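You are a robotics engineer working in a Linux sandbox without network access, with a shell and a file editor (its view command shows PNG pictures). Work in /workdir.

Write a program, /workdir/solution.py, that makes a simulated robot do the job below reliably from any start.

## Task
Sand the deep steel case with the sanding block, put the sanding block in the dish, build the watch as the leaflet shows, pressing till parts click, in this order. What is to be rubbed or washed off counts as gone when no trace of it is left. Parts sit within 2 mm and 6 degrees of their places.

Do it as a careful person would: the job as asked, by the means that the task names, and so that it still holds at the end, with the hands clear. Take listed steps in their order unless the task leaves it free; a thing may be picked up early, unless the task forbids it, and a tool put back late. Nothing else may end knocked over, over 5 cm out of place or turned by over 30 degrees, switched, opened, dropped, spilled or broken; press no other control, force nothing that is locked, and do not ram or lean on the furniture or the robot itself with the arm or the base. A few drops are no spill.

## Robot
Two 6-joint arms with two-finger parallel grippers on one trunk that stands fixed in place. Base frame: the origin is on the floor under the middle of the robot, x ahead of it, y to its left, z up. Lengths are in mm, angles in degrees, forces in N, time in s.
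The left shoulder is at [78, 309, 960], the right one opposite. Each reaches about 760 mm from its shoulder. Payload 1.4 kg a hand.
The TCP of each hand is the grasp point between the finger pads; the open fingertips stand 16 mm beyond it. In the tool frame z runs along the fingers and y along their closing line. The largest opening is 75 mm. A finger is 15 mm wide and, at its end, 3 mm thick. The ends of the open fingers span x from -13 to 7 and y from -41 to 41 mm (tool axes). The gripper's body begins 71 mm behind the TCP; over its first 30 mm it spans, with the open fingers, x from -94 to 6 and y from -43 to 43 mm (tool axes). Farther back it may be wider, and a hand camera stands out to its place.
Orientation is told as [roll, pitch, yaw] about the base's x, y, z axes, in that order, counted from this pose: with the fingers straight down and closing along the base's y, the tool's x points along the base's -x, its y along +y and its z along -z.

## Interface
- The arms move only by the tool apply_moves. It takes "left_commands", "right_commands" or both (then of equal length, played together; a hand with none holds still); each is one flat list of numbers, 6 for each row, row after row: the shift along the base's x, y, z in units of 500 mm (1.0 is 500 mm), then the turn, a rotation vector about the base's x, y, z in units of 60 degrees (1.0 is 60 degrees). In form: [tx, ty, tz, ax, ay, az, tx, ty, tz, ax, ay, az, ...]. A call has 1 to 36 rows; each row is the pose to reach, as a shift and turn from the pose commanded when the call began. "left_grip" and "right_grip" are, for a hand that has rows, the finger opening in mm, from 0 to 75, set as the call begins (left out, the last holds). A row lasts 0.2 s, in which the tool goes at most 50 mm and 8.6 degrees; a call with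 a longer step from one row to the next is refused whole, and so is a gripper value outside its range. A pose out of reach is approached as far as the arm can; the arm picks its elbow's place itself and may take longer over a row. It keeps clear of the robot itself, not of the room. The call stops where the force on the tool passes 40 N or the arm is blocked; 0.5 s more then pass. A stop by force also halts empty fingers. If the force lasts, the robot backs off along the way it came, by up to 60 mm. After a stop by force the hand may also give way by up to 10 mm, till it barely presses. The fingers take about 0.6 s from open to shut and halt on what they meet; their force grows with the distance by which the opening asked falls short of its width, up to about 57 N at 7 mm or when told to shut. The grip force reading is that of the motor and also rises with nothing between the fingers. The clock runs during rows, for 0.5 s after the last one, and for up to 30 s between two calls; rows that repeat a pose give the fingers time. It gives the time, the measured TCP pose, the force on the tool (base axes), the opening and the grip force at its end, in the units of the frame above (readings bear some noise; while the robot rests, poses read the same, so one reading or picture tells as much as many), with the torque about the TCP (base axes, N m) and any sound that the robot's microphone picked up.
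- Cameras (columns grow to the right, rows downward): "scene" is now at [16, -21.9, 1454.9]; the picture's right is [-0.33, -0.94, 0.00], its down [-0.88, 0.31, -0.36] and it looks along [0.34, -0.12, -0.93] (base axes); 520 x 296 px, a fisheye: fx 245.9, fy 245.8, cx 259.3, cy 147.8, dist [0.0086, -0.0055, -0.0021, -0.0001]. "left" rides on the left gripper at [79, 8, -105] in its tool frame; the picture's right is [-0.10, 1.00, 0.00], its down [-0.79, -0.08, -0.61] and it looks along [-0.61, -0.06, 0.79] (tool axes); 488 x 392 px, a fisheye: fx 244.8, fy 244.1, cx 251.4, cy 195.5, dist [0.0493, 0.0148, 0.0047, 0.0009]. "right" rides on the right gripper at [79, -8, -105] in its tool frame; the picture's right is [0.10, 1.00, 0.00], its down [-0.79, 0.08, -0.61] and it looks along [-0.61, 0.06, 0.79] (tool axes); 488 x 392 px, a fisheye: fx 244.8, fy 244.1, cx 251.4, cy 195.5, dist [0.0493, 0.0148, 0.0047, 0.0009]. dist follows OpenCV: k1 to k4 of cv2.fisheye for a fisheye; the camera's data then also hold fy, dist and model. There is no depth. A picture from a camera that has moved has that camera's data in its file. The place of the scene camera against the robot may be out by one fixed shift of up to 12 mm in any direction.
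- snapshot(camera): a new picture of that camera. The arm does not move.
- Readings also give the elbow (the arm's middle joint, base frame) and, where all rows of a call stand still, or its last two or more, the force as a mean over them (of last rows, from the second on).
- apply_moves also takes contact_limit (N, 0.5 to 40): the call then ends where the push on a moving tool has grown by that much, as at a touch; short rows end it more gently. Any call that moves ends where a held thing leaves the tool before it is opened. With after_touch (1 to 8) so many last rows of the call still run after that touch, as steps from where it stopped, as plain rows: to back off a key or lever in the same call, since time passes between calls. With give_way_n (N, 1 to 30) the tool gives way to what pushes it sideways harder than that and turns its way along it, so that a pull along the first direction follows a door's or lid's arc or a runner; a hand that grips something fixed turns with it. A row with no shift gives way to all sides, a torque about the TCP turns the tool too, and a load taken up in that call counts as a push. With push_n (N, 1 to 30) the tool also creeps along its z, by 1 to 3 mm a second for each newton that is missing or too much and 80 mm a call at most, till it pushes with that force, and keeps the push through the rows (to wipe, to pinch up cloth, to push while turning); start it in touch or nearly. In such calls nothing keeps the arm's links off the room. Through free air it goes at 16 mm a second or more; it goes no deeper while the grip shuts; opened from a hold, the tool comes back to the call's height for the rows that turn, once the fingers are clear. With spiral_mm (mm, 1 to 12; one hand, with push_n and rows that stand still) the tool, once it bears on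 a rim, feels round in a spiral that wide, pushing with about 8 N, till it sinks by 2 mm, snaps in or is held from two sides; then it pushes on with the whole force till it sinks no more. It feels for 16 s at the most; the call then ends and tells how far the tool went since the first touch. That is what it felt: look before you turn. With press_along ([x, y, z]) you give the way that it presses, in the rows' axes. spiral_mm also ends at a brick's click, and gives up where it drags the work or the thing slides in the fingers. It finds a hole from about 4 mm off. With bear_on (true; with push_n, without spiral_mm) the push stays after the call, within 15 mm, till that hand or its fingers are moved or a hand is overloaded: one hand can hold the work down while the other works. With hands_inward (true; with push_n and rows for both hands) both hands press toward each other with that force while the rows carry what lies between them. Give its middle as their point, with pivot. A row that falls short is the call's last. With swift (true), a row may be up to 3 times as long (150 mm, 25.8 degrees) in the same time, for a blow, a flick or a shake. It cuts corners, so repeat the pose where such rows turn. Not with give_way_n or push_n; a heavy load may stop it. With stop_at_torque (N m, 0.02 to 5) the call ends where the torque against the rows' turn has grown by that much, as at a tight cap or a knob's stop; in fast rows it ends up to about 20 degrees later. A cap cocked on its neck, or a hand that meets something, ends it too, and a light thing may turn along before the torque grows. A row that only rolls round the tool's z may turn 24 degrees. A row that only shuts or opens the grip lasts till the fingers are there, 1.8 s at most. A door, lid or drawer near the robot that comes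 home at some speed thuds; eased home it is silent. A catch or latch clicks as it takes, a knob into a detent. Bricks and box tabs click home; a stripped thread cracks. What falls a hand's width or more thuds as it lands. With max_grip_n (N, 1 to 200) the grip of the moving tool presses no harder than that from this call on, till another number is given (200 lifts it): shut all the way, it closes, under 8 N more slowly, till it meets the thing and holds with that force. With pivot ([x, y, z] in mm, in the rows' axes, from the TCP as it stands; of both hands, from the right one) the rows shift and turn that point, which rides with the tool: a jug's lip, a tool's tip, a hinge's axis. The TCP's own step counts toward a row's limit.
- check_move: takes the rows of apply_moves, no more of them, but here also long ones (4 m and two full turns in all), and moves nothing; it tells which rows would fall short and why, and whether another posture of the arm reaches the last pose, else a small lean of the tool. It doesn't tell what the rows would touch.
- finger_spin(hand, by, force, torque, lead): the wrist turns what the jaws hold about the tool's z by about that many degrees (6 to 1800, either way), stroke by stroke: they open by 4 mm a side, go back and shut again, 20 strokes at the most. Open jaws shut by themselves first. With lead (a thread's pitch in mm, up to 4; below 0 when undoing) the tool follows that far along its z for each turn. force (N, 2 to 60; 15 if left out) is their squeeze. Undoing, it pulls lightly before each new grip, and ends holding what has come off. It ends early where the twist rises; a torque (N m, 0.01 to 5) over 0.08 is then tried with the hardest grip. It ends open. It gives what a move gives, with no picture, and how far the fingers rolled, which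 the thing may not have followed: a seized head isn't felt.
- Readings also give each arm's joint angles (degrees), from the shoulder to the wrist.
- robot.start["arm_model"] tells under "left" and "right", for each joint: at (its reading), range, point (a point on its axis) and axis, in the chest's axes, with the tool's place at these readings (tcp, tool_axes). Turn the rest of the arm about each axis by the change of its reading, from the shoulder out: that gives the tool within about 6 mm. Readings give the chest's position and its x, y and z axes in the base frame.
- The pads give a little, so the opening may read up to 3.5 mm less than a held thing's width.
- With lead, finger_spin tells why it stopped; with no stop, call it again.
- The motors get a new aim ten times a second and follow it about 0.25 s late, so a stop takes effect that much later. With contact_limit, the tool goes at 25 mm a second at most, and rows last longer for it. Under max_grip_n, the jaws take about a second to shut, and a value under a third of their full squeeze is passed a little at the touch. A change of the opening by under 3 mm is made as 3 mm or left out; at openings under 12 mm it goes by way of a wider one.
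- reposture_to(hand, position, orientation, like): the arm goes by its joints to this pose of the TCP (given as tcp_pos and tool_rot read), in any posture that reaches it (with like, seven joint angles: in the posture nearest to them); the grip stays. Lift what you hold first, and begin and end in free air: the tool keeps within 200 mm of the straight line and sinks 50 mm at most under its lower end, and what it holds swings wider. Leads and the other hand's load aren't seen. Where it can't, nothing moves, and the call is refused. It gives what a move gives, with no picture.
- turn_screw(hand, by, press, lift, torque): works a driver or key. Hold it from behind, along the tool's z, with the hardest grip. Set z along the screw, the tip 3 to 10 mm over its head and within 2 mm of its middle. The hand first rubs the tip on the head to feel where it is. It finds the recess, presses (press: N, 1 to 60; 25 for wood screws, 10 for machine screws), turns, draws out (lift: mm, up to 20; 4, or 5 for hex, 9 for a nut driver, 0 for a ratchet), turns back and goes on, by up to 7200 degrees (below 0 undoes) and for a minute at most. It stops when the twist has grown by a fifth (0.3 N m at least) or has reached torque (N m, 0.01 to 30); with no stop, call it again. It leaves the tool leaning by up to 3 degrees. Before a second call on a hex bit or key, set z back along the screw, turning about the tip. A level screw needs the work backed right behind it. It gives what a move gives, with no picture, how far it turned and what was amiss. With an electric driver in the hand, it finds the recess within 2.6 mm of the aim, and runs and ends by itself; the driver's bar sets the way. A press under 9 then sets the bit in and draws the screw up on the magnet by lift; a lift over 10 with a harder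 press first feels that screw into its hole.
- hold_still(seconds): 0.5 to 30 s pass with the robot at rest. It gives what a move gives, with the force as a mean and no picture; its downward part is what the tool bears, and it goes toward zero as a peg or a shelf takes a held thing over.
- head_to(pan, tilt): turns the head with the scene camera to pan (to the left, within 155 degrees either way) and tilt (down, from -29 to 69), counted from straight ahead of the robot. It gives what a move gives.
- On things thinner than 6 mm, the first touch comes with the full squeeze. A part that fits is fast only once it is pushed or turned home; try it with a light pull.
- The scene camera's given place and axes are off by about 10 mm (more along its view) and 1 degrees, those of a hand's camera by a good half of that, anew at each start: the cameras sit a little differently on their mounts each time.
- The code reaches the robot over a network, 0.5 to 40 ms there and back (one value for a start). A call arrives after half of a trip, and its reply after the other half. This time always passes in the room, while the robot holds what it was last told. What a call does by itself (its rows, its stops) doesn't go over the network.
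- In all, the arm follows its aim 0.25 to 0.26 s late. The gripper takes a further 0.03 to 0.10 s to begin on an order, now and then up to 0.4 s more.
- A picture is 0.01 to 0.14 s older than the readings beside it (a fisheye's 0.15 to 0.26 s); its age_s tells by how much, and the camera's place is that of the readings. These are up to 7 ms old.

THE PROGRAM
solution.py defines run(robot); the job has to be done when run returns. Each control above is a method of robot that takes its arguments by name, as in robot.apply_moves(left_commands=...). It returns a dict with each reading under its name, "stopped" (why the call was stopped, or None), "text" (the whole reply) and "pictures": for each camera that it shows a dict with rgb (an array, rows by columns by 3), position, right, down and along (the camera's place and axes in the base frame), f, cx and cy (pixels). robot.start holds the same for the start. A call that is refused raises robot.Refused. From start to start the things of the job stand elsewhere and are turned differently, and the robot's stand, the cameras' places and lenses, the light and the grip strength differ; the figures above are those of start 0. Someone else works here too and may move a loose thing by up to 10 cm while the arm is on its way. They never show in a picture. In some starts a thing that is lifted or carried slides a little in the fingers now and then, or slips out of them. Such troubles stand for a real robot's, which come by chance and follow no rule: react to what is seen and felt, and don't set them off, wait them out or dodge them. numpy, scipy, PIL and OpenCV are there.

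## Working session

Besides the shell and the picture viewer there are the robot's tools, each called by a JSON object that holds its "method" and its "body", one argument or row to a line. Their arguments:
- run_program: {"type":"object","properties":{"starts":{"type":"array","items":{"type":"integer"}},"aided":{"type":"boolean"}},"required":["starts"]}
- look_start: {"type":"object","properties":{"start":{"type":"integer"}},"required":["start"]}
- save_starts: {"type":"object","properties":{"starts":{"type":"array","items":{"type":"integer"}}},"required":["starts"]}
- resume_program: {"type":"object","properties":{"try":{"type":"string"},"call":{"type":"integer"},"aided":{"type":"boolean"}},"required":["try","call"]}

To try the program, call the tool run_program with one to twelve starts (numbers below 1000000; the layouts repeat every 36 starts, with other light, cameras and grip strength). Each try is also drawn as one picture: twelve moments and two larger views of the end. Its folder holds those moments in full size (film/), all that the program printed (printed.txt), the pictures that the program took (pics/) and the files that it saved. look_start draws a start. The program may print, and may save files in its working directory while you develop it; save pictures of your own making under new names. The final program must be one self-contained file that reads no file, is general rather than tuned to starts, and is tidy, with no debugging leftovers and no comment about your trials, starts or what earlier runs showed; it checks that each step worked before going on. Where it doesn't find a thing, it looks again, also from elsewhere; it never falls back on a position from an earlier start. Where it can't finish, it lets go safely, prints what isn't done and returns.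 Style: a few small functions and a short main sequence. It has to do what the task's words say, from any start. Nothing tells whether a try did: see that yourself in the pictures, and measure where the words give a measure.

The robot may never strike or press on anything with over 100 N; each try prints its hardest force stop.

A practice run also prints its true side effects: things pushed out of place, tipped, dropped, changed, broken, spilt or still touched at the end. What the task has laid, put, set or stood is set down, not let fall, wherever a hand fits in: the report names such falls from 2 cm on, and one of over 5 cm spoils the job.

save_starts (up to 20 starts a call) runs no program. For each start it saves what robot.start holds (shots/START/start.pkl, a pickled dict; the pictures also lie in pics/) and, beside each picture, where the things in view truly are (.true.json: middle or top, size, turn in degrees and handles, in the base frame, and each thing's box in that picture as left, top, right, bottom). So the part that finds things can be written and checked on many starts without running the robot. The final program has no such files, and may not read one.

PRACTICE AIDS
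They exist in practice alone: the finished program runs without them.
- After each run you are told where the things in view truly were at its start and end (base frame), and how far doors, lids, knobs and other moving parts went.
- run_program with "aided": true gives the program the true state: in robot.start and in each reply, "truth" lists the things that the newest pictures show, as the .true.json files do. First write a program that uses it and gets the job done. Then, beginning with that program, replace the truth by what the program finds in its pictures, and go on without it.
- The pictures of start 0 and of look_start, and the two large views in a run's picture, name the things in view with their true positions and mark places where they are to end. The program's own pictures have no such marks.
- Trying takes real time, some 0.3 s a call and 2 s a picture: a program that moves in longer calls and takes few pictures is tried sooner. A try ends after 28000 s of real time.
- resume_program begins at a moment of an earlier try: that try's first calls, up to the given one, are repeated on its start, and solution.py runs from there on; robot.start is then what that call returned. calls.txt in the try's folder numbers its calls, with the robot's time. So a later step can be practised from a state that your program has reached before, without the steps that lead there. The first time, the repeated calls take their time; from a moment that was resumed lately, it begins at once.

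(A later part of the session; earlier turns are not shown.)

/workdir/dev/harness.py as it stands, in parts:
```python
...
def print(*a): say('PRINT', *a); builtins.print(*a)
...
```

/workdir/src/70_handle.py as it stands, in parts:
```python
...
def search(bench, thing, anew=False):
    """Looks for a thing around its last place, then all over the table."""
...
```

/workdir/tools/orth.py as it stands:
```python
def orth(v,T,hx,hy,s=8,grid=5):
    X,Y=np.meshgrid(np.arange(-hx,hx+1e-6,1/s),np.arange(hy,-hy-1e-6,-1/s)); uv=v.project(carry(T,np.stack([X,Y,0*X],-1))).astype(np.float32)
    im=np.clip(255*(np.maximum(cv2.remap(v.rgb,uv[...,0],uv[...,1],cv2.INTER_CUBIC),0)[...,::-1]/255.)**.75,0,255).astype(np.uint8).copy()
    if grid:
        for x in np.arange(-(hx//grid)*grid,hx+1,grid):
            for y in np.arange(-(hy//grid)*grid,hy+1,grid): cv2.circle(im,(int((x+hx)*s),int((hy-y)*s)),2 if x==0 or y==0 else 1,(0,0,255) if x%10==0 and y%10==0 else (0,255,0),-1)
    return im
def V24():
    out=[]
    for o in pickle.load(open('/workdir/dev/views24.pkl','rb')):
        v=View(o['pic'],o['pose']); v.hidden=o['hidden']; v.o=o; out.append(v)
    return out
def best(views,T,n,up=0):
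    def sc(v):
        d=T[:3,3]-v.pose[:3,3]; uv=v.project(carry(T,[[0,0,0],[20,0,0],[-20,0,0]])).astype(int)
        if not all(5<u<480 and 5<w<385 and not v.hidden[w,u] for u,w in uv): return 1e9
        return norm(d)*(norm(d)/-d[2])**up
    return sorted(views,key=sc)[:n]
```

View /workdir/v/a.png

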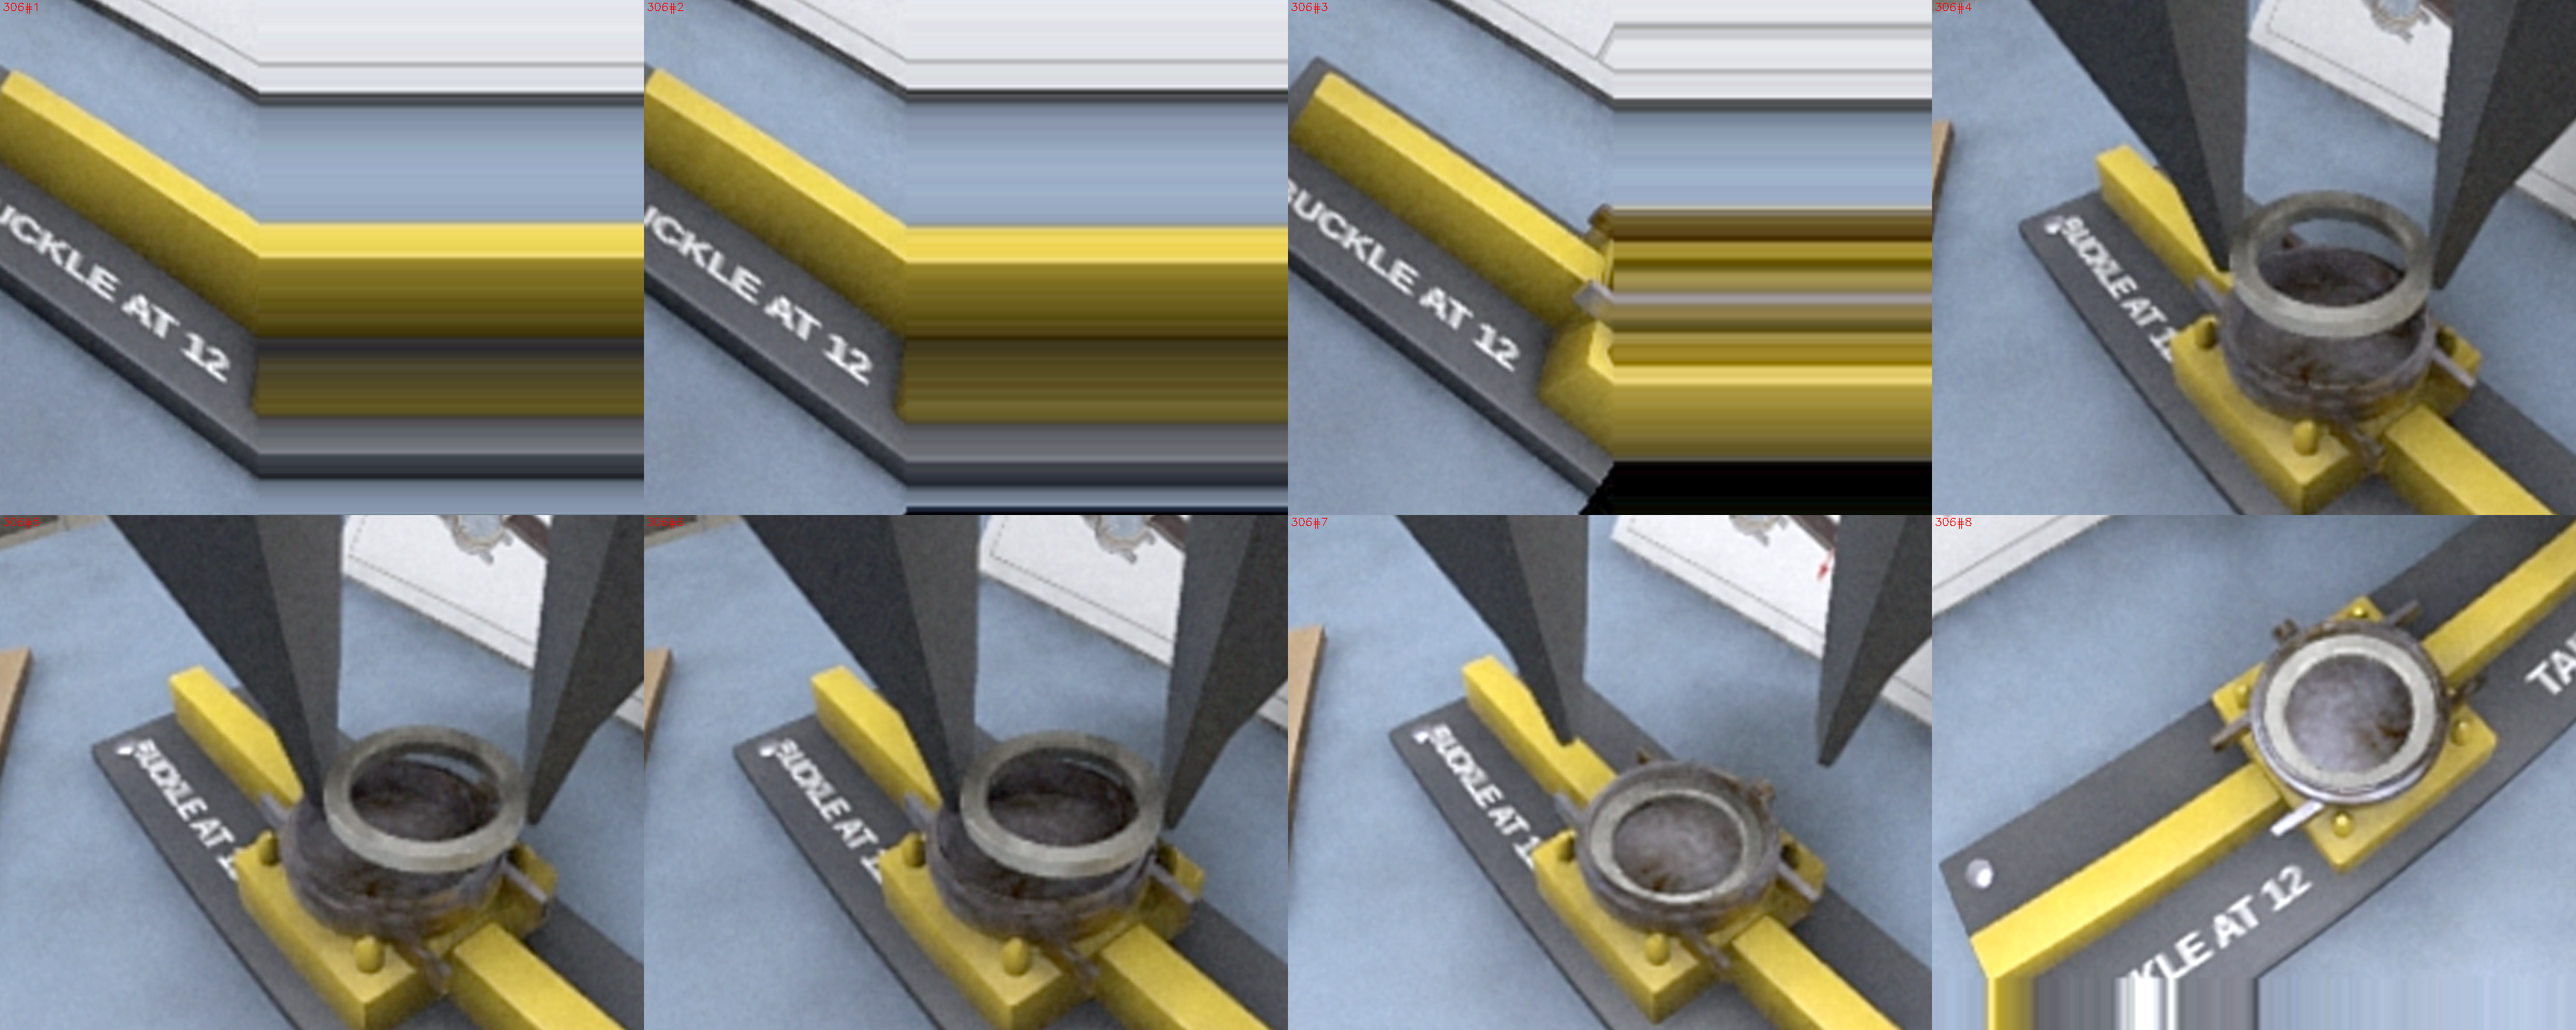

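```bash
cd /workdir && cat dev/pv.py; cat src/30_view.py
```

```text
# pv.py RUN START thing scale size cols i j k ... : crops round the case (thing '-' = no marks)
exec(open('/workdir/tools/new.py').read())
run,st,name,scale,size,cols=int(sys.argv[1]),int(sys.argv[2]),sys.argv[3],float(sys.argv[4]),int(sys.argv[5]),int(sys.argv[6]); L=load(run,st); ims=[]
for i in map(int,sys.argv[7:]):
    e=L[i]
    if name in THINGS and any(f[0]==name for f in e['fits']): im=shot(run,st,i,name,scale,size)
    else:
        v=view_of(e); im=draw(v,scale,at=v.pose@inv(e['mount'])@at(z=16) if name=='tip' else e['things']['case']@at(0,float(name[1:] or 0) if name[0]=='-' else 0,8),size=size); cv2.putText(im,f'{st}#{i}',(3,14),0,.5,(0,0,255),1)
    ims.append(im)
sheet(ims,'/workdir/v/a.png',cols,1)

# ------------------------------------------------------------------ pictures

TABLE_COLOUR = np.array([130.0, 152.0, 182.0])  # pictures are balanced so that the table looks like this
# Each material's log(red / green), log(blue / green) and log(green), and how much these vary
MATERIALS = {"table": ((-.13, .16, 5.0), (.04, .05, .35)), "yellow": ((.02, -.7, 5.3), (.08, .2, .4)),
             "dark": ((-.03, .05, 4.4), (.04, .07, .3)), "wood": ((.14, -.19, 4.85), (.045, .055, .6)),
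             "leather": ((.165, -.03, 4.3), (.05, .045, .35)), "white": ((-.03, .03, 5.45), (.04, .05, .2)),
             "blue": ((-.3, .45, 4.4), (.11, .13, .35)), "grey": ((.02, -.07, 5.0), (.04, .05, .15))}


def colour_balance(view):
    """The gain that gives the table, the bluest of the large things in view, its colour."""
    colours = view.picture["rgb"][view.hidden == 0] + 1.0
    colours = colours[colours.sum(1) > 200]
    blueness = (colours[:, 2] - colours[:, 0]) / colours.sum(1)
    return TABLE_COLOUR / np.median(colours[blueness > np.percentile(blueness, 85)], 0)


def camera_pose(picture):
    left, _, right = np.linalg.svd(np.array([picture["right"], picture["down"], picture["along"]]).T)
    return frame(left @ right, picture["position"])


class Fit(NamedTuple):
    quality: float  # the share of the thing's edges that show at this pose
    pose: np.ndarray
    certainty: np.ndarray = None  # the inverse of the pose's covariance


def best_of(fits):
    return max(fits, key=lambda fit: fit.quality, default=Fit(0.0, None))


class View:
    """A fisheye picture with the camera's pose in the room."""

    def __init__(self, picture, pose, balance=1.0, angles=None):
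        self.picture, self.pose, self.balance, self.angles = picture, pose, balance, angles
        self.things = []  # those that were seen in it
        self.hidden = (cv2.blur(picture["rgb"].max(2), (5, 5)) < 4).astype(np.uint8)
        self.hidden = cv2.dilate(self.hidden, np.ones((9, 9)))

    @cached_property
    def rgb(self):
        return (self.picture["rgb"] * self.balance).astype(np.float32)

    @cached_property
    def materials(self):
        """For each material, how likely each pixel is of it."""
        red, green, blue = np.log(cv2.GaussianBlur(self.rgb, (0, 0), .6) + 8).transpose(2, 0, 1)
        colour = np.dstack([red - green, blue - green, green])
        likeness = np.array([(1 + (((colour - mean) / spread) ** 2).sum(2) / 4) ** -3
                             for mean, spread in MATERIALS.values()], np.float32)
        return dict(zip(MATERIALS, likeness / (likeness.sum(0) + .004)))

    def project(self, points):
        lens, local = self.picture, carry(inv(self.pose), points)
        radius = np.hypot(local[..., 0], local[..., 1]) + 1e-12
        angle = np.arctan2(radius, local[..., 2])
        scale = angle * np.polyval([*lens["dist"][::-1], 1], angle ** 2) / radius
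        return local[..., :2] * scale[..., None] * [lens["f"], lens["fy"]] + [lens["cx"], lens["cy"]]

    def hide(self, corners):
        hull = cv2.convexHull(np.round(self.project(corners)).astype(np.int32))
        cv2.fillConvexPoly(self.hidden, hull, 1)
        cv2.polylines(self.hidden, [hull], True, 1, 4)

    def shows(self, pixels):
        column, row = np.moveaxis(np.round(pixels).astype(int), -1, 0)
        rows, columns = self.hidden.shape
        inside = (column > 3) & (column < columns - 4) & (row > 3) & (row < rows - 4)
        return inside & (self.hidden[row * inside, column * inside] == 0)

    def sharpness(self, points):
        """How many pixels a square millimetre of a level face covers there."""
        sight = self.pose[:3, 3] - points
        return self.shows(self.project(points)) * self.picture["f"] ** 2 * sight[..., 2] / norm(sight, axis=-1) ** 3

    def sample(self, pixels, image=None):
        return cv2.remap(self.rgb if image is None else image, pixels.astype(np.float32), None, cv2.INTER_CUBIC,
                         borderMode=cv2.BORDER_REPLICATE)

    def visible_edges(self, thing, pose, others):
        """The thing's edge samples that the camera can see, and how many it could see at best."""
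        eye = carry(inv(pose), self.pose[:3, 3])
        sight = thing.edges[:, :3] - eye
        edges = thing.edges[(thing.edges[:, 6:9] * sight).sum(1) * (thing.edges[:, 9:12] * sight).sum(1) < 0]
        for solid in thing.solids:
            edges = edges[~solid.hides(edges[:, :3], eye, -.4)]
        possible = len(edges)
        edges = edges[self.shows(self.project(carry(pose, edges[:, :3])))]
        for other in others:
            back = inv(other.pose)
            for solid in other.solids:
                edges = edges[~solid.hides(carry(back @ pose, edges[:, :3]), carry(back, self.pose[:3, 3]), -.3)]
        return edges, possible

    def contrasts(self, edges, pose, reach):
        """Each edge sample's pixel and normal, and how strongly the edge shows at steps along that normal."""
        points = carry(pose, edges[:, :3])
        pixels = self.project(points)
        along, out = (self.project(points + .1 * edges[:, k:k + 3] @ pose[:3, :3].T) - pixels for k in (3, 12))
        along /= norm(along, axis=1)[:, None] + 1e-12
        normal = along[:, ::-1] * [1, -1]
        normal *= np.sign((out * normal).sum(1))[:, None]
        steps = np.arange(-reach - 2.5, reach + 2.6, .5)
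        line = pixels[:, None] + steps[:, None] * normal[:, None]
        profile = np.mean([self.sample(line + side * along[:, None]) for side in (-1.3, 0, 1.3)], 0)
        colour, blur = edges[:, None, 15:], 1.0
        if colour.max() > 2:
            hue, light = colour - colour.mean(2, keepdims=True), profile.mean(2, keepdims=True)
            hue = hue - profile + light
            colour, blur = 2 * hue / (norm(hue, axis=2, keepdims=True) + 10) + np.interp(light, [55, 100], [.8, 0]), 2.0
        change = -2 * gaussian_filter1d(profile, blur, axis=1, order=1, mode="nearest")
        return pixels, normal, steps, np.where(colour.any(2), (change * colour).sum(2), norm(change, axis=2) / 1.7)

    def trace(self, edges, pose, reach):
        """Looks for each edge sample within so many pixels: gives its place, normal and strength."""
        pixels, normal, steps, score = self.contrasts(edges, pose, reach)
        peaks = np.maximum(score, 0) * (score >= np.roll(score, 1, 1)) * (score > np.roll(score, -1, 1))
        best = 4 + np.argmax((np.sqrt(peaks) * np.exp(-.5 * (steps / reach) ** 2))[:, 4:-4], 1)
        rows = np.arange(len(best))
        before, peak, after = (score[rows, best + k] for k in (-1, 0, 1))
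        fine = np.clip(.5 * (before - after) / np.minimum(before - 2 * peak + after, -1e-6), -1, 1)
        return pixels + (steps[best] + .5 * fine)[:, None] * normal, normal, peaks[rows, best]

    def vote(self, thing, guess, others):
        """Shifts and turns a guess in its own plane to where most edges show."""
        edges, _ = self.visible_edges(thing, guess, others)
        if len(edges) < 6:
            return guess
        pixels, normal, steps, score = self.contrasts(edges, guess, 2 * thing.span[0] + 2)
        centred = guess @ at(*thing.centre)
        rates = [((self.project(carry(centred @ at(*unit), edges[:, :3] - thing.centre)) - pixels) * normal).sum(1)
                 for unit in np.eye(4)[[0, 1, 3]]]
        moves = np.stack(np.meshgrid(*(np.arange(-most, most + .1, .5) for most in thing.span)), -1).reshape(-1, 3)
        index = np.clip(2 * (moves @ rates - steps[0]) + .5, 0, len(steps) - 1).astype(int)
        support = np.tanh(score.clip(0) / 8)[np.arange(len(edges)), index].sum(1)
        x, y, yaw = moves[np.argmax(support * (1 - .06 * ((moves / np.maximum(thing.span, 1)) ** 2).sum(1)))]
        return centred @ at(x, y, 0, yaw) @ at(*-thing.centre)

    def fit(self, thing, guess, spread, reaches=(5, 3, 2, 2), others=()):
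        """Fits the thing's edges; spread is the doubt of the guess (shifts, then turns, in its axes)."""
        state, doubt = np.zeros(6), np.array(spread, float) ** -2

        def pose(values):
            return guess @ frame(turn(values[3:]), values[:3])

        def misses(values):
            return ((self.project(carry(pose(values), edges[:, :3])) - pixels) * normal).sum(1)

        for reach in reaches:
            edges, possible = self.visible_edges(thing, pose(state), others)
            if len(edges) < 6:
                return Fit(0.0, guess, np.diag(doubt))
            pixels, normal, strength = self.trace(edges, pose(state), reach)
            for _ in range(4):
                miss = misses(state)
                slope = np.array([misses(state + 1e-3 * unit) - miss for unit in np.eye(6)]) * 1e3
                weight = np.clip(strength / 8, 0, 1) ** 2 / (1 + (4 * miss / reach) ** 2) ** 2 * 4 / reach ** 2
                certainty = slope * weight @ slope.T + np.diag(doubt)
                state -= np.linalg.solve(certainty, slope @ (weight * miss) + doubt * state)
        found = (abs(misses(state)) < .8) & (strength > 3)
        return Fit(found.sum() / max(len(found), .35 * possible), pose(state), certainty)
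```

```bash
cd /workdir && python3 dev/pv.py 51 306 'movement ring' 6 110 3 0 1 2 3 4 6; cat src/25_things.py; cat tools/new.py
```

```text
CASE_FOOT = 21.7  # how high the holder bears the case
FLOOR, RIM = 2.8, 11.3  # heights in the case
DISH_FLOOR = 4
HALF_TURN, FULL_TURN = range(0, 180, 6), range(0, 360, 6)


def side_grips(height, places, offsets=(0,)):
    return [at(x, y, height, yaw) for x in places for y in offsets for yaw in (0, 180)]


def mirrored(half):
    return np.array([(x, -y) for x, y in half] + [(x, y) for x, y in half[::-1] if y], float)


def make_holder():
    """The holder has the case's middle as its origin; x points to the crown and y to twelve o'clock."""
    return Thing("holder", [
        Prism(rect(-31.7, 31.7, -144.9, 105.1), .6, 5.4, PLATE, LIGHT, PLATE, gap=4),
        Prism(rect(-24.9, 24.9, -22.9, 22.9), 6.8, 21.3, YELLOW, LIGHT, YELLOW),
        Prism(rect(-5.4, 5.4, -138.1, 98.2), 6.8, 21.6, YELLOW, LIGHT, YELLOW, gap=3.5),
        *(Prism(disc(2.6, x, y, 8), 21.4, 28.5) for x in (-17.5, 17.5) for y in (-16.5, 16.5))],
        looks=[("yellow", rect(-2, 2, -130, -35)), ("yellow", rect(-2, 2, 35, 90))], around=[rect(-45, 18, -150, 110)],
        height=19, yaws=range(-45, 46, 3))


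def make_shelf():
    """The robot's own plate, on which its arms stand."""
    shelf = Thing("shelf", [Prism(rect(-100, 170, -420, 420), 0, 130)])
    shelf.pose = at(z=TABLE)
    return shelf


def make_case():
    ring = disc(1, sides=12)
    wall = [Prism(np.array([18.4 * a, 20.8 * a, 20.8 * b, 18.4 * b]), 0, RIM) for a, b in zip(ring, np.roll(ring, -1, 0))]
    lugs = [rect(*sorted((10.9 * x, 13.6 * x)), *sorted((17 * y, 29.6 * y))) for x in (1, -1) for y in (1, -1)]
    return Thing("case", [Prism(disc(19, sides=12), 0, FLOOR), *wall, Prism(rect(21, 26.5, -2.5, 2.5), 2, 7),
                          *(Prism(lug, 1, 5.4) for lug in lugs)],
                 [prism_edges(disc(21.4), 2.4, 9.3, None, None, STEEL), *(flat_edges(lug, 5.4, LUG, 1.3) for lug in lugs)])


def make_trays():
    board = Thing("parts board", [Prism(rect(-67.6, 67.6, -60, 60), 0, 7.6, WOOD, LIGHT, gap=3),
                                  *(Prism(disc(14, x, y, 16), 7.6, 17) for x in (-35, 35) for y in (-28, 28))],
                  looks=[("wood", rect(-62, 62, -54, 54))], around=[rect(-76, 76, -69, 69)], height=7, yaws=HALF_TURN)
    rest = Thing("strap rest", [Prism(rect(-59.7, 59.7, -44.7, 44.7), 0, 8.5, WOOD, LIGHT, gap=3),
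                                *(Prism(rect(x - 3, x + 3, -38, 38), 8.5, 17) for x in (-34, 0, 34))],
                 looks=[("wood", rect(-54, 54, -39, 39))], around=[rect(-68, 68, -54, 54)], height=8, yaws=HALF_TURN)
    walls = [rect(-45, 45, y, y + 4) for y in (-40, 36)] + [rect(x, x + 4, -40, 40) for x in (-45, 41)]
    dish = Thing("dish", [Prism(rounded(44, 39, 17), 0, DISH_FLOOR), *(Prism(wall, DISH_FLOOR, 14) for wall in walls)],
                 [prism_edges(rounded(44.8, 39.4, 17), 0, 15.4, CHINA)],
                 [("white", rounded(39, 34, 14))], [rounded(56, 51, 24)], 13, HALF_TURN)
    return board, rest, dish


def make_block():
    ends = [moved(flat_edges(rect(-20.7, -.4, -11.7, 11.7), 21.1, WOOD), at(yaw=yaw) @ frame(turn([0, 90, 0])))
            for yaw in (0, 180)]
    return Part("sanding block", [Prism(rect(-21.05, 21.05, -12.2, 12.2), 0, 21.9, PLATE)],
                [flat_edges(rect(-17.2, 17.2, -6.7, 6.7), 22.1, YELLOW, 1.5), *ends],
                [("yellow", rect(-14, 14, -4, 4)), ("dark", rect(-20, 20, -11, 11))], [rect(-23, 23, -13, 13)],
                22, HALF_TURN, width=24.5, grips=side_grips(7.5, [0]), force=200)


def make_round_parts():
    def part(name, solids, marks, looks, height, width, grip, seat, drop):
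        return Part(name, solids, marks, *looks, height=height, levels=(0, 17), span=(7, 7, 0), width=width,
                    grips=[at(z=grip, yaw=yaw) for yaw in range(0, 360, 15)], seat=at(z=seat), drop=drop)

    hands = [line_edges(polar(3, angle), polar(length, angle), 6.8, LIGHT, 1) for length, angle in ((14, 30), (9.5, 145))]
    numerals = [line_edges(middle - (0, 1.9), middle + (0, 1.9), 6.35, LIGHT, 1.2)
                for middle in (polar(12.8, 90 - 30 * hour) for hour in (1, 3, 4, 5, 6, 7, 8, 9))]
    face = [("blue", disc(16, sides=16))], [disc(23.5, sides=16)]
    return (part("movement ring", [Prism(disc(18.7), 0, 4.1, WHITE, WHITE)],
                 [flat_edges(disc(14.35)[::-1], 4.1, WHITE)], [], 4, 36.5, .2, FLOOR, 10),
            part("dial", [Prism(disc(18.05), 5.2, 6.35, BLUE, BLUE), Prism(disc(13, sides=16), 0, 5.2)],
                 hands + numerals, face, 6, 36, 2, FLOOR, 8.2),
            part("glass", [Prism(disc(20.28), 1.4, 3.7, VEIL, None, VEIL)], [], [], 3, 39, .3, RIM, 3.5),
            part("bezel", [Prism(disc(22.7), 0, 6.3, EITHER)],
                 [flat_edges(disc(18.75)[::-1], 6.8, GOLD)], [], 6, 45.5, 1.5, RIM - .5, 5))


def make_straps():
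    """A strap has the end that goes between the lugs as its origin, and x along it."""
    def strap(name, half, seam, marks, places, side):
        length = half[-1][0]
        stitches = [line_edges((6, 8.8 * y), (seam[0], seam[1] * y), 3.8, LIGHT) for y in (1, -1)]
        looks = [("leather", rect(x - 12, x + 12, -4, 4)) for x in (length / 2, 16, length - 18)]
        around = [rect(-7, length + 7, -16, 16), rect(-12, -6, -6, 6), rect(length + 6, length + 12, -6, 6)]
        return Part(name, [Prism(mirrored(half), 0, 3.8, LEATHER, None, LEATHER, gap=2)], stitches + marks, looks, around, 3,
                    FULL_TURN, (0, 17), (12, 6, 6), width=20, grips=side_grips(1.5, places, (0, -2.3, 2.3)), force=9, sink=6,
                    seat=at(0, 24 * side, 0, 90 * side), drop=5.5, aside=7)

    buckle = [line_edges(start, end, 3.2, EITHER) for start, end in
              (((72, 11), (84, 11)), ((72, -11), (84, -11)), ((73, 0), (83, 0)), ((84.2, -11), (84.2, 11)))]
    tail = [(0, 10.75), (100.4, 10.25), (106.7, 7.9), (111.4, 5.1), (114, 0)]
    return (strap("buckle strap", [(0, 10.8), (72.2, 10.1)], (56, 8.3), buckle, range(6, 72, 8), 1),
            strap("tail strap", tail, (100, 8.15), [], range(10, 100, 12), -1))
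import sys,glob; sys.path.insert(0,'/workdir/tools')
from ld import *
for _f in sorted(glob.glob('/workdir/src/*.py')): exec(compile(open(_f).read(),_f,'exec'))
np.set_printoptions(linewidth=200,suppress=True)
def r1(x): return np.round(x,1)
def r2(x): return np.round(x,2)
exec(open('/workdir/tools/orth.py').read())
def table_gain(rgb):
    c=rgb[:200].reshape(-1,3).astype(float); c=c[c.sum(1)>150]; b=(c[:,2]-c[:,0])/c.sum(1); return TABLE_COLOUR/np.median(c[b>np.percentile(b,75)],0)
def V24():
    out=[]; G={}
    O=pickle.load(open('/workdir/dev/views24.pkl','rb'))
    for o in O: G.setdefault((o['start'],o['side']),[]).append(table_gain(o['pic']['rgb']))
    for o in O:
        v=View(o['pic'],o['pose'],np.median(G[o['start'],o['side']],0)); v.hidden|=o['hidden']; v.o=o; out.append(v)
    return out
def mark(v,thing,pose,others=(),reach=2):
    e,_=v.visible_edges(thing,pose,others)
    if len(e)==0: return
    p,n,s=v.trace(e,pose,reach); q=v.project(carry(pose,e[:,:3])); v.marks=getattr(v,'marks',[])+[(q,(abs(((q-p)*n).sum(1))<.8)&(s>3))]
def draw(v,scale=3,crop=None,at=None,size=60):
    im=cv2.resize(np.clip(255*(v.rgb[...,::-1]/255.)**.75,0,255).astype(np.uint8),None,fx=scale,fy=scale,interpolation=cv2.INTER_CUBIC)
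    for q,good in getattr(v,'marks',[]):
        for a,g in zip(q,good): cv2.circle(im,tuple(np.round((a+.5)*scale-.5).astype(int)),1 if scale>2.4 else 0,(0,255,0) if g else (0,0,255),-1)
    if at is not None:
        c=v.project(at[:3,3]); im=cv2.getRectSubPix(im,(int(2*size*scale),int(1.6*size*scale)),tuple(float(a) for a in np.round((c+.5)*scale-.5)))
    im=im[::-1,::-1]
    if crop: im=im[int(crop[1]*scale):int(crop[3]*scale),int(crop[0]*scale):int(crop[2]*scale)]
    return im.copy()
def tune(views,build,p0,sig={},free=None,rounds=(3,2,2),dflt=1.5):
    """fit shape parameters; each view has .T (thing pose), optional .others; free = per-view spread of the pose"""
    keys=list(p0); x0=np.array([p0[k] for k in keys],float); x=x0.copy(); S=np.array([sig.get(k,dflt) for k in keys]); D=lambda x:dict(zip(keys,x))
    for v in views: v.d=np.zeros(6)
    P=lambda v,d:v.T@frame(turn(d[3:]),d[:3]); F=np.array(free if free else [1e-3]*6,float)**-2
    for reach in rounds:
        t=build(D(x)); ts=[build(D(x+1e-4*e)) for e in np.eye(len(x))]; dP=np.array([(u.edges[:,:3]-t.edges[:,:3])/1e-4 for u in ts])
        t.edges=np.c_[t.edges]; index={tuple(r):i for i,r in enumerate(t.edges)}; xb=x.copy(); obs=[]
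        for v in views:
            e,_=v.visible_edges(t,P(v,v.d),getattr(v,'others',()))
            obs.append((np.array([index[tuple(r)] for r in e]),*v.trace(e,P(v,v.d),reach)) if len(e)>5 else None)
        for it in range(4):
            H=np.diag(S**-2.); g=(x-x0)/S**2; back=[]; R=[]; W=[]
            for v,o in zip(views,obs):
                if o is None: back.append(None); continue
                idx,uv,n,st=o; X=t.edges[idx,:3]+np.tensordot(x-xb,dP[:,idx],1); res=lambda X,d:((v.project(carry(P(v,d),X))-uv)*n).sum(1); r=res(X,v.d)
                Jp=np.array([(res(X+.01*d[idx],v.d)-r)/.01 for d in dP]).T; Jc=np.array([(res(X,v.d+1e-3*e)-r)/1e-3 for e in np.eye(6)]).T
                w=np.clip(st/8,0,1)**2/(1+(4*r/reach)**2)**2*4/reach**2
                A=Jc.T@(w[:,None]*Jc)+np.diag(F); B=Jc.T@(w[:,None]*Jp); a=Jc.T@(w*r)+F*v.d; Ai=inv(A)
                H+=Jp.T@(w[:,None]*Jp)-B.T@Ai@B; g+=Jp.T@(w*r)-B.T@Ai@a; back.append((Ai,B,a)); R+=list(abs(r)); W+=list((abs(r)<.8)&(st>3))
            dx=-np.linalg.solve(H,g); x+=dx
            for v,b in zip(views,back):
                if b: v.d=v.d-b[0]@(b[2]+b[1]@dx)
    print(t.name,len(views),'med',r2(np.median(R)),'q',r2(np.mean(W)),' '.join(f'{k}={a:.2f}({b:.2f})' for k,a,b in zip(keys,x,np.sqrt(np.diag(inv(H))))))
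    t=build(D(x))
    for v in views: v.marks=[]; v.fitted=P(v,v.d); mark(v,t,v.fitted,getattr(v,'others',()))
    return D(x)
NAMES={'holder':'deep steel case','case':'deep steel case','parts board':'watch parts board','dial':'dial movement','glass':'domed watch glass','bezel':'fluted bezel'}
def true_pose(name,T):
    t=T.get(NAMES.get(name,name))
    if t is None or 'centre' not in t: return None
    x,y,z=t['centre']; yaw=t.get('yaw',0); foot=t['foot_top_z'][0]
    if name=='holder': return at(x-2.2,y,740,0)
    if name=='case': return at(x,y,761.7,yaw+90)@at(-2.2)
    if name=='tail strap': return at(x,y,z-1.8,yaw)@at(-56.7)
    if name=='buckle strap': return at(x,y,z-2,yaw+180)@at(-42.7)
    if name=='dial': return at(x,y,foot,yaw+90)
    return at(x,y,foot,yaw)
def merged(L):
    T={}
    for e in L: T.update(e['truth'])
    return T
def view_of(e,pose=None,balance=None):
    v=View(e['pic'],e['pose'] if pose is None else pose,e['balance'] if balance is None else balance,e.get('angles')); v.e=e
    for hull in hand_hulls(e['width'])[:-1]: v.hide(carry(v.pose@inv(e['mount']),hull))
    return v

_START0=pickle.load(open('/workdir/shots/0/start.pkl','rb'))
def fake_arm(side,mount):
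    f=Arm.find_mount; Arm.find_mount=lambda s,p:mount
    a=Arm(type('R',(),{'start':_START0}),side); Arm.find_mount=f; return a

def all_things():
    T=[make_holder(),make_case(),*make_trays(),make_block(),*make_round_parts(),*make_straps()]
    return {t.name:t for t in T}
THINGS=all_things()
def last_fit(e,name,best=True):
    F=[f for f in e['fits'] if f[0]==name]; f=max(F,key=lambda f:f[3]) if best else F[-1]; return f
def shot(run,start,i,name,scale=4,size=55,marks=True,pose=None,_C={}):
    if (run,start) not in _C: _C[run,start]=load(run,start)
    e=_C[run,start][i]; f=last_fit(e,name) if pose is None else (name,pose,pose,0,e['pose']); v=view_of(e,f[4])
    if marks:
        oth=[]
        for n,p in e['things'].items():
            if p is not None and n not in (name,'shelf'): t=all_things()[n]; t.pose=p; oth.append(t)
        mark(v,THINGS[name],f[2],oth)
    im=draw(v,scale,at=f[2]@at(*THINGS[name].corners.mean(0)),size=size); cv2.putText(im,f'{start}#{i} q{f[3]:.2f}',(3,14),0,.5,(0,0,255),1); return im

def fake_bench(holder):
    A=Arm; globals()['Arm']=lambda r,s:type('A',(),{'load':None,'side':s})()
    b=Bench(None); globals()['Arm']=A
    b.holder.pose=holder; b.case.pose=holder@at(z=CASE_FOOT); return b
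MID = {'glass': 2.6, 'movement ring': 2.25, 'dial': 3.6, 'bezel': 3.5, 'sanding block': 11, 'dish': 7.2, 'parts board': 9.5, 'strap rest': 8.5}
def true_holder(L):
    c=next(e['truth']['deep steel case'] for e in L if 'deep steel case' in e['truth'])['centre']
    return np.array([round((c[0]-22)/50)*50+19.8, round(c[1]/50)*50, 740])
def err(name,pose,truth,H,H0):
    t=truth.get(NAMES.get(name,name))
    if t is None or 'centre' not in t or pose is None: return None
    mid=carry(pose,{'tail strap':(56.7,0,1.8),'buckle strap':(42.7,0,2),'case':(2.2,0,5.9)}.get(name,(0,0,MID.get(name,0))))
    dy=wrap(yaw_of(pose)-t.get('yaw',0)-{'dial':90,'case':90,'buckle strap':180}.get(name,0))
    if name not in ('dial','tail strap','buckle strap'): dy=(dy+90)%180-90
    if name in ('glass','bezel','movement ring'): dy=0
    return np.r_[mid-H[:3,3]-(t['centre']-H0),dy]
```

View /workdir/v/a.png

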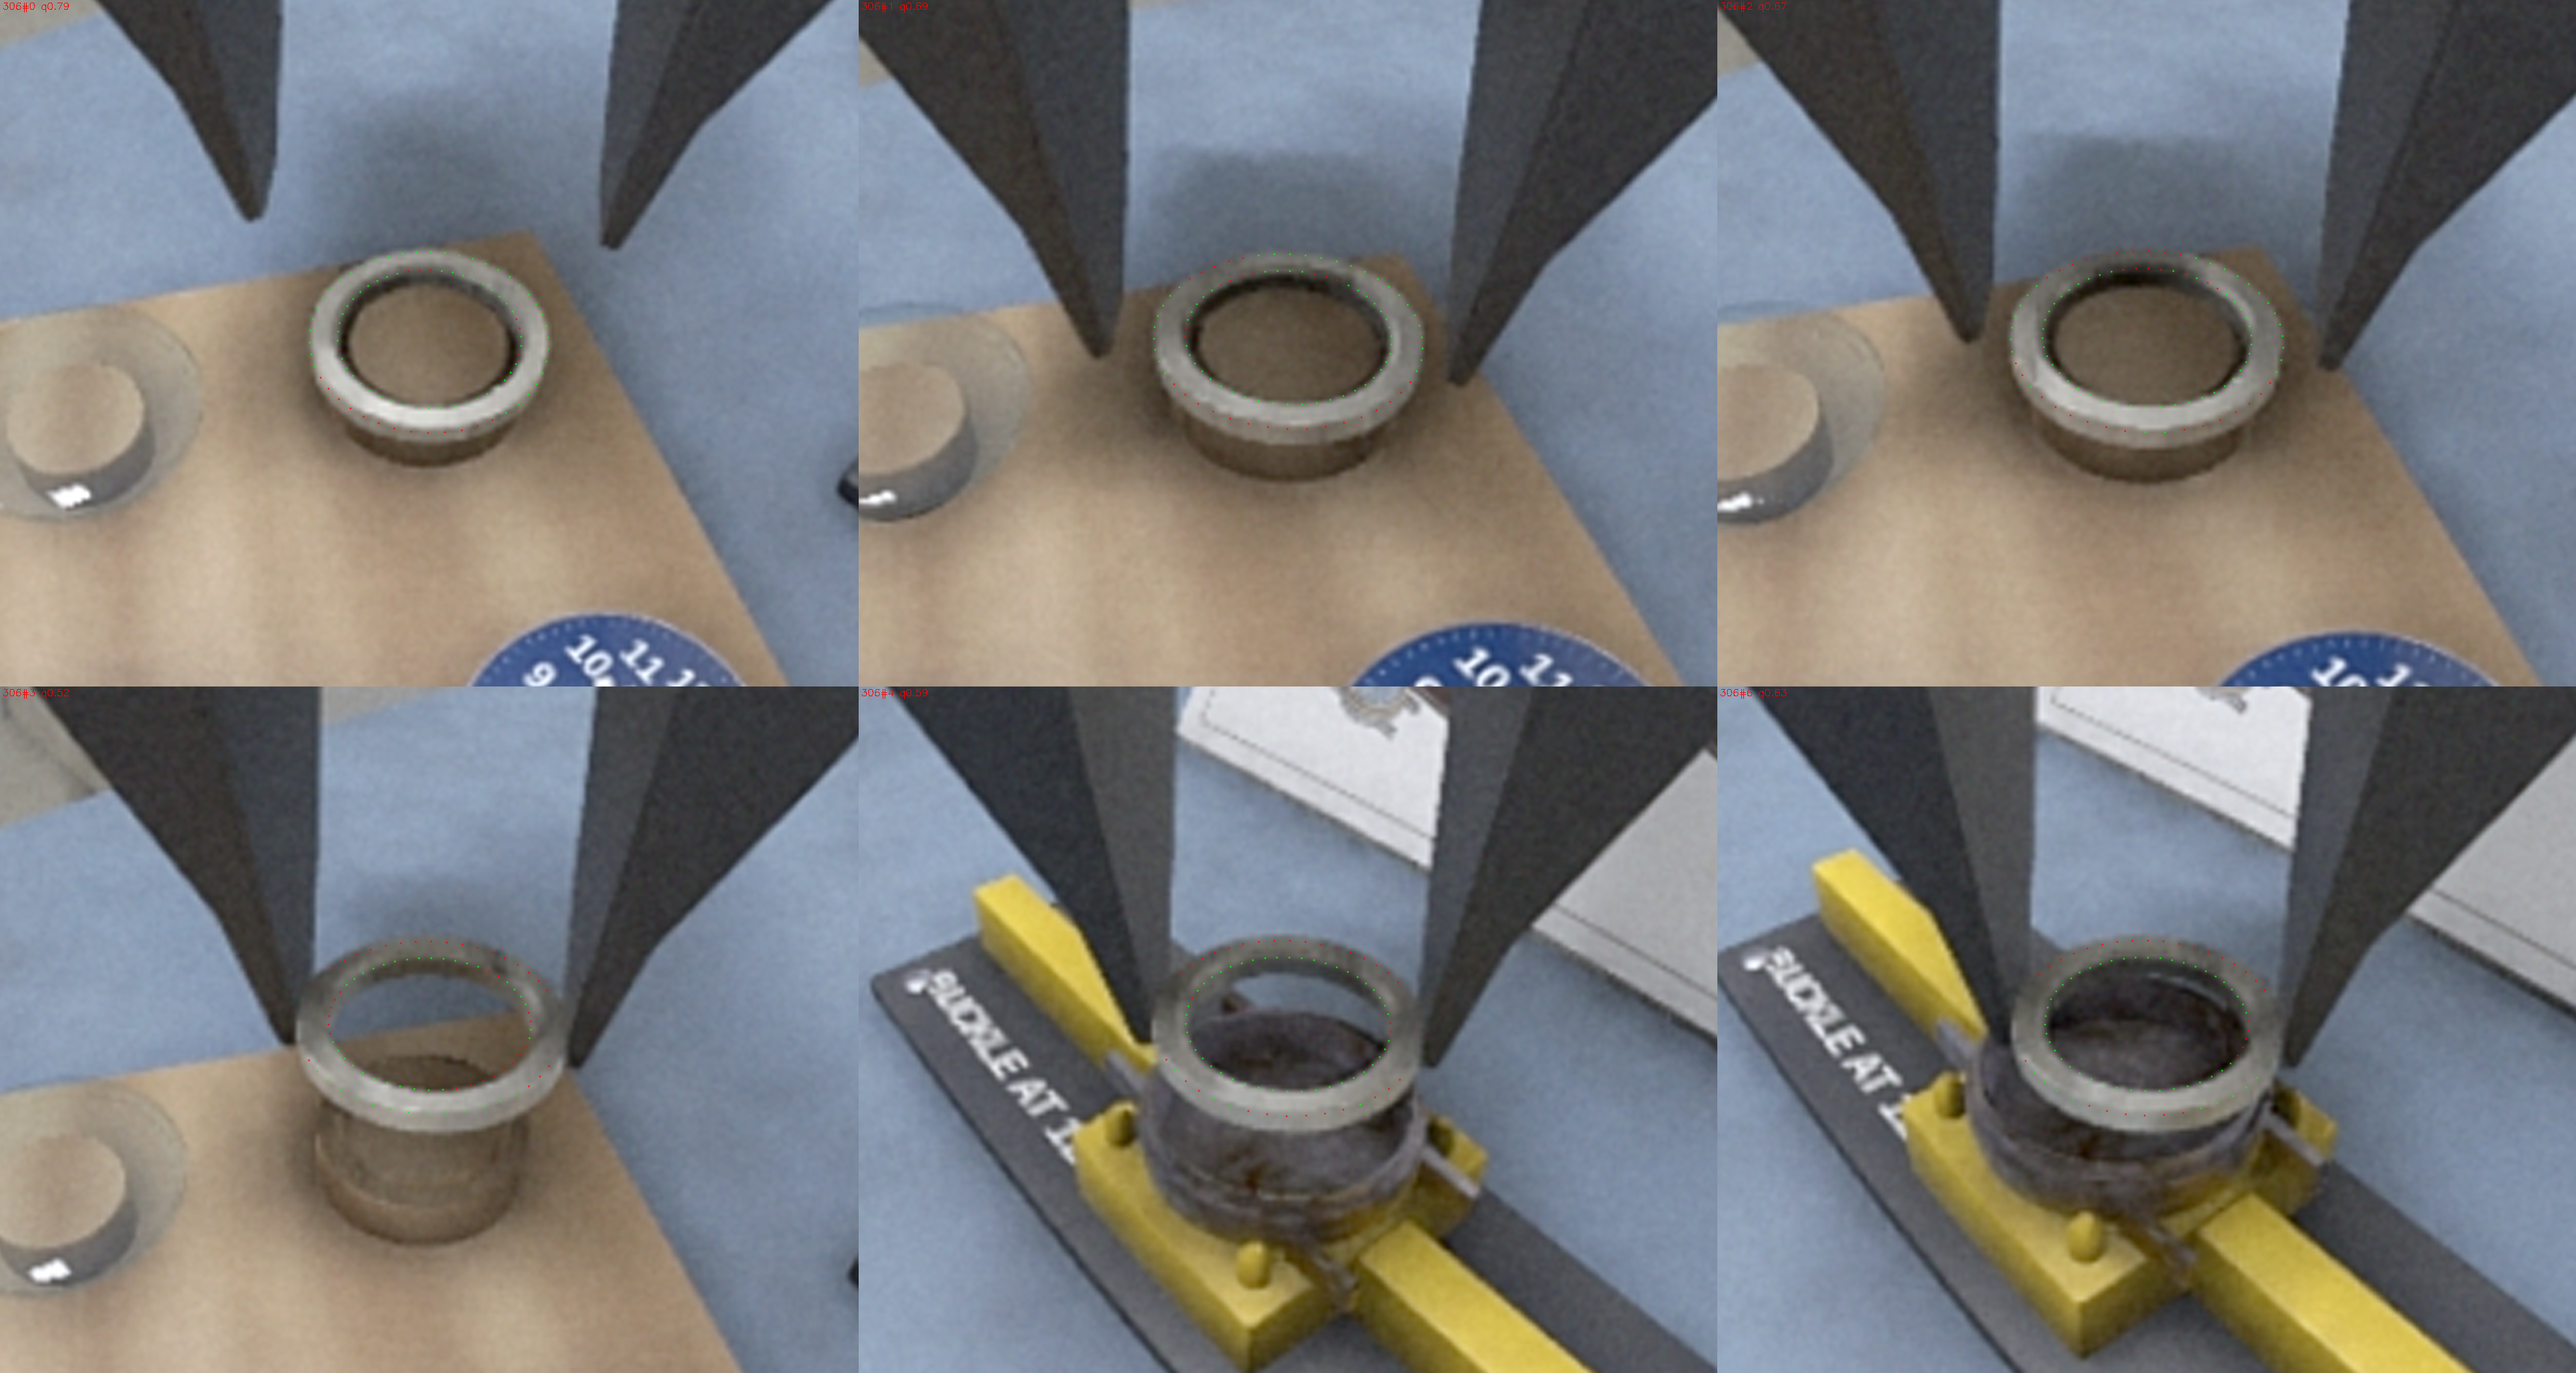

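```bash
cd /workdir && cat > dev/h1.py <<'E'
# held-pose errors at the last look before let_go, per part
import re,glob,sys,collections
R=collections.defaultdict(list)
for f in sorted(glob.glob('runs/0[3-9]*_start*/log.txt')):
    run=int(f[5:8])
    if run<int(sys.argv[1]): continue
    step=None; last=None
    for l in open(f):
        m=re.search(r'STEP (\d+)',l)
        if m: step=int(m[1])
        m=re.search(r'look #(\d+).*load q ([\d.]+).*E\[([^\]]*)\]',l)
        if m: last=(int(m[1]),m[2],m[3])
        if '> let_go' in l and last: R[step].append((f[5:-8],*last)); last=None
for s in map(int,sys.argv[2:]):
    print('step',s)
    for r in R[s]: print('  ',*r)
E
python3 dev/h1.py 34 5 7; sed -n 1,107p src/20_shapes.py
```

```text
step 5
   035_start222 38 0.65 -0.3 -0.4 -0.3
   035_start226 38 0.68 -0.3 -0.7 0.3
   035_start226 44 0.56 -0.3 -0.4 0.1
   035_start226 54 0.75 0.3 0.1 -1.7
   035_start249 38 0.62 -0.1 0.1 -0.5
   041_start253 60 0.63 0.6 0.1 -0.5
   041_start260 60 0.59 0.7 -0.5 -1.5
   041_start284 53 0.56 0.2 -0.7 -1.5
   042_start291 22 0.56 -0.6 0.1 0.0
   042_start293 20 0.77 -0.6 -0.0 0.2
   042_start306 22 0.52 -0.4 -0.4 -0.3
   042_start307 20 0.84 -1.2 -0.4 -1.1
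   042_start307 28 0.49 0.6 1.0 -1.1
   042_start311 26 0.67 -0.5 0.5 -0.1
   042_start322 20 0.68 -0.1 -0.8 -0.2
   051_start306 6 0.62 1.1 1.8 -2.5
step 7
   035_start222 53 0.49 -0.1 0.1 0.3
   035_start226 76 0.46 1.7 0.5 -0.9
   035_start249 52 0.80 0.5 -0.3 -0.1
   041_start253 77 0.59 -0.1 -0.7 0.7
   041_start260 74 0.76 0.1 -0.9 0.3
   041_start284 70 0.68 -0.3 -0.2 0.9
   042_start291 37 0.30 -0.1 -0.1 -0.5
   042_start293 35 0.94 0.7 -0.1 -0.2
   042_start306 36 0.51 1.1 0.2 -0.3
   042_start307 45 0.61 -0.1 -0.6 0.8
   042_start307 53 0.67 2.2 0.5 -0.5
   042_start311 41 0.56 -0.7 -0.4 0.9

# ------------------------------------------------------------------ shapes

# How the colour changes from outside an edge to inside it
YELLOW, WOOD, BLUE, WHITE = (.5, .5, -1), (.7, 0, -.7), (-.8, 0, .4), (0, .2, .6)
LIGHT, DARK, PLATE, LEATHER = (.33, .33, .33), (-.33, -.33, -.33), (0, 0, -1), (.7, -1, -.1)
STEEL, LUG, CHINA, GOLD, EITHER = (-.5, -.5, 1), (-.3, -.3, 1), (.7, .2, -.3), (.6, .4, -.2), (0, 0, 0)
VEIL = (130, 135, 130)  # not a change, but the colour that the glass draws its background to


def prism_edges(outline, foot, top, rim=None, crease=None, base=None, gap=2.5):
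    """Samples of a prism's top outline, of its top edges seen from the front and of its foot.

    Each row holds a point, its tangent, two normals (the edge shows where just one of them faces
    the camera), the way out and the colour change.
    """
    rows = []
    for start, end in zip(outline, np.roll(outline, -1, 0)):
        along = np.r_[(end - start) / norm(end - start), 0]
        out = np.cross(along, UP)
        count = max(1, round(norm(end - start) / gap))
        for share in (np.arange(count) + .5) / count:
            point = start + share * (end - start)
            kinds = ((top, UP, out, out + UP, rim), (top, UP, -out, out, crease), (foot, out, -UP, out - UP, base))
            rows += [[*point, z, *along, *one, *other, *way, *colour]
                     for z, one, other, way, colour in kinds if colour]
    return np.reshape(rows, (-1, 18))


def flat_edges(outline, z, colour, gap=2.5):
    """Samples of an outline that is drawn on a level face."""
    return prism_edges(outline, z, z, colour, colour, gap=gap)


def line_edges(start, end, z, colour, half_width=.7):
    """Samples of both sides of a thin line on a level face."""
    side = np.subtract(end, start)[::-1] * [1, -1] * half_width / norm(np.subtract(end, start))
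    return flat_edges(np.array([start + side, end + side, end - side, start - side]), z, colour, 2)


def moved(edges, pose):
    return np.c_[carry(pose, edges[:, :3]), edges[:, 3:15] @ np.kron(np.eye(4), pose[:3, :3].T), edges[:, 15:]]


class Prism:
    """A convex solid, given by its outline (counterclockwise) and heights, and the edges it shows."""

    def __init__(self, outline, foot, top, *colours, **options):
        self.edges = prism_edges(outline, foot, top, *colours, **options)
        self.corners = np.array([[*point, z] for point in outline for z in (foot, top)])
        out = (np.roll(outline, -1, 0) - outline) @ [[0, -1], [1, 0]]
        out /= norm(out, axis=1)[:, None]
        self.normals = np.vstack([UP, -UP, np.c_[out, np.zeros(len(out))]])
        self.offsets = np.r_[top, -foot, (out * outline).sum(1)]

    def hides(self, points, eye, grow):
        """Which points have this solid between them and the eye."""
        height = points @ self.normals.T - self.offsets - grow
        rate = (eye - points) @ self.normals.T
        cross = -height / np.where(abs(rate) < 1e-9, 1e-9, rate)
        enter = np.where(rate < 0, cross, 0).max(1, initial=0)
        return enter < np.where(rate >= 0, cross, 1).min(1, initial=1)


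def spots(outline, gap=5):
    """Points along an outline."""
    return prism_edges(outline, 0, 0, EITHER, gap=gap)[:, :2]


class Thing:
    """A rigid thing. Its frame lies in its foot; pose is None until it is found.

    It is searched at these yaws by its looks, which are (material, outline) pairs at the given height,
    and by the outlines around it, which are free of the first of those materials. A guess of its pose
    may be off by span (mm, mm, degrees).
    """

    def __init__(self, name, solids, marks=(), looks=(), around=(), height=0.0, yaws=(0,), levels=(0,), span=(7, 7, 6)):
        self.name, self.solids = name, solids
        self.edges = np.vstack([solid.edges for solid in solids] + list(marks))
        self.corners = np.reshape([corner for solid in solids for corner in solid.corners], (-1, 3))
        self.looks = [(material, spots(outline), True) for material, outline in looks]
        self.looks += [(looks[0][0], spots(outline), False) for outline in around]
        self.height, self.yaws, self.levels, self.span = height, yaws, levels, span
        self.centre = (self.corners.min(0, initial=99) + self.corners.max(0, initial=-99)) / 2
        self.pose = None

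    @property
    def middle(self):
        return carry(self.pose, self.centre)

    def covers(self, points):
        """Which points lie in its bounding box or just over it."""
        return (abs(carry(inv(self.pose), points) - self.centre) < np.ptp(self.corners, axis=0) / 2 + (0, 0, 8)).all(1)


class Part(Thing):
    """A thing to be gripped, with this width and force, at one of its grips (frames for the fingertips).

    The fingers may sink so far below a grip. A part of the watch has a seat on the case. It is let go
    by drop above that, and comes down from so far aside (along its x) as it needs to clear the bezel.
    """

    def __init__(self, *shape, width, grips, force=15, sink=0.0, seat=None, drop=0.0, aside=0.0, **search):
        super().__init__(*shape, **search)
        self.width, self.grips, self.force, self.sink = width, grips, force, sink
        self.seat, self.drop, self.aside = seat, drop, aside
```

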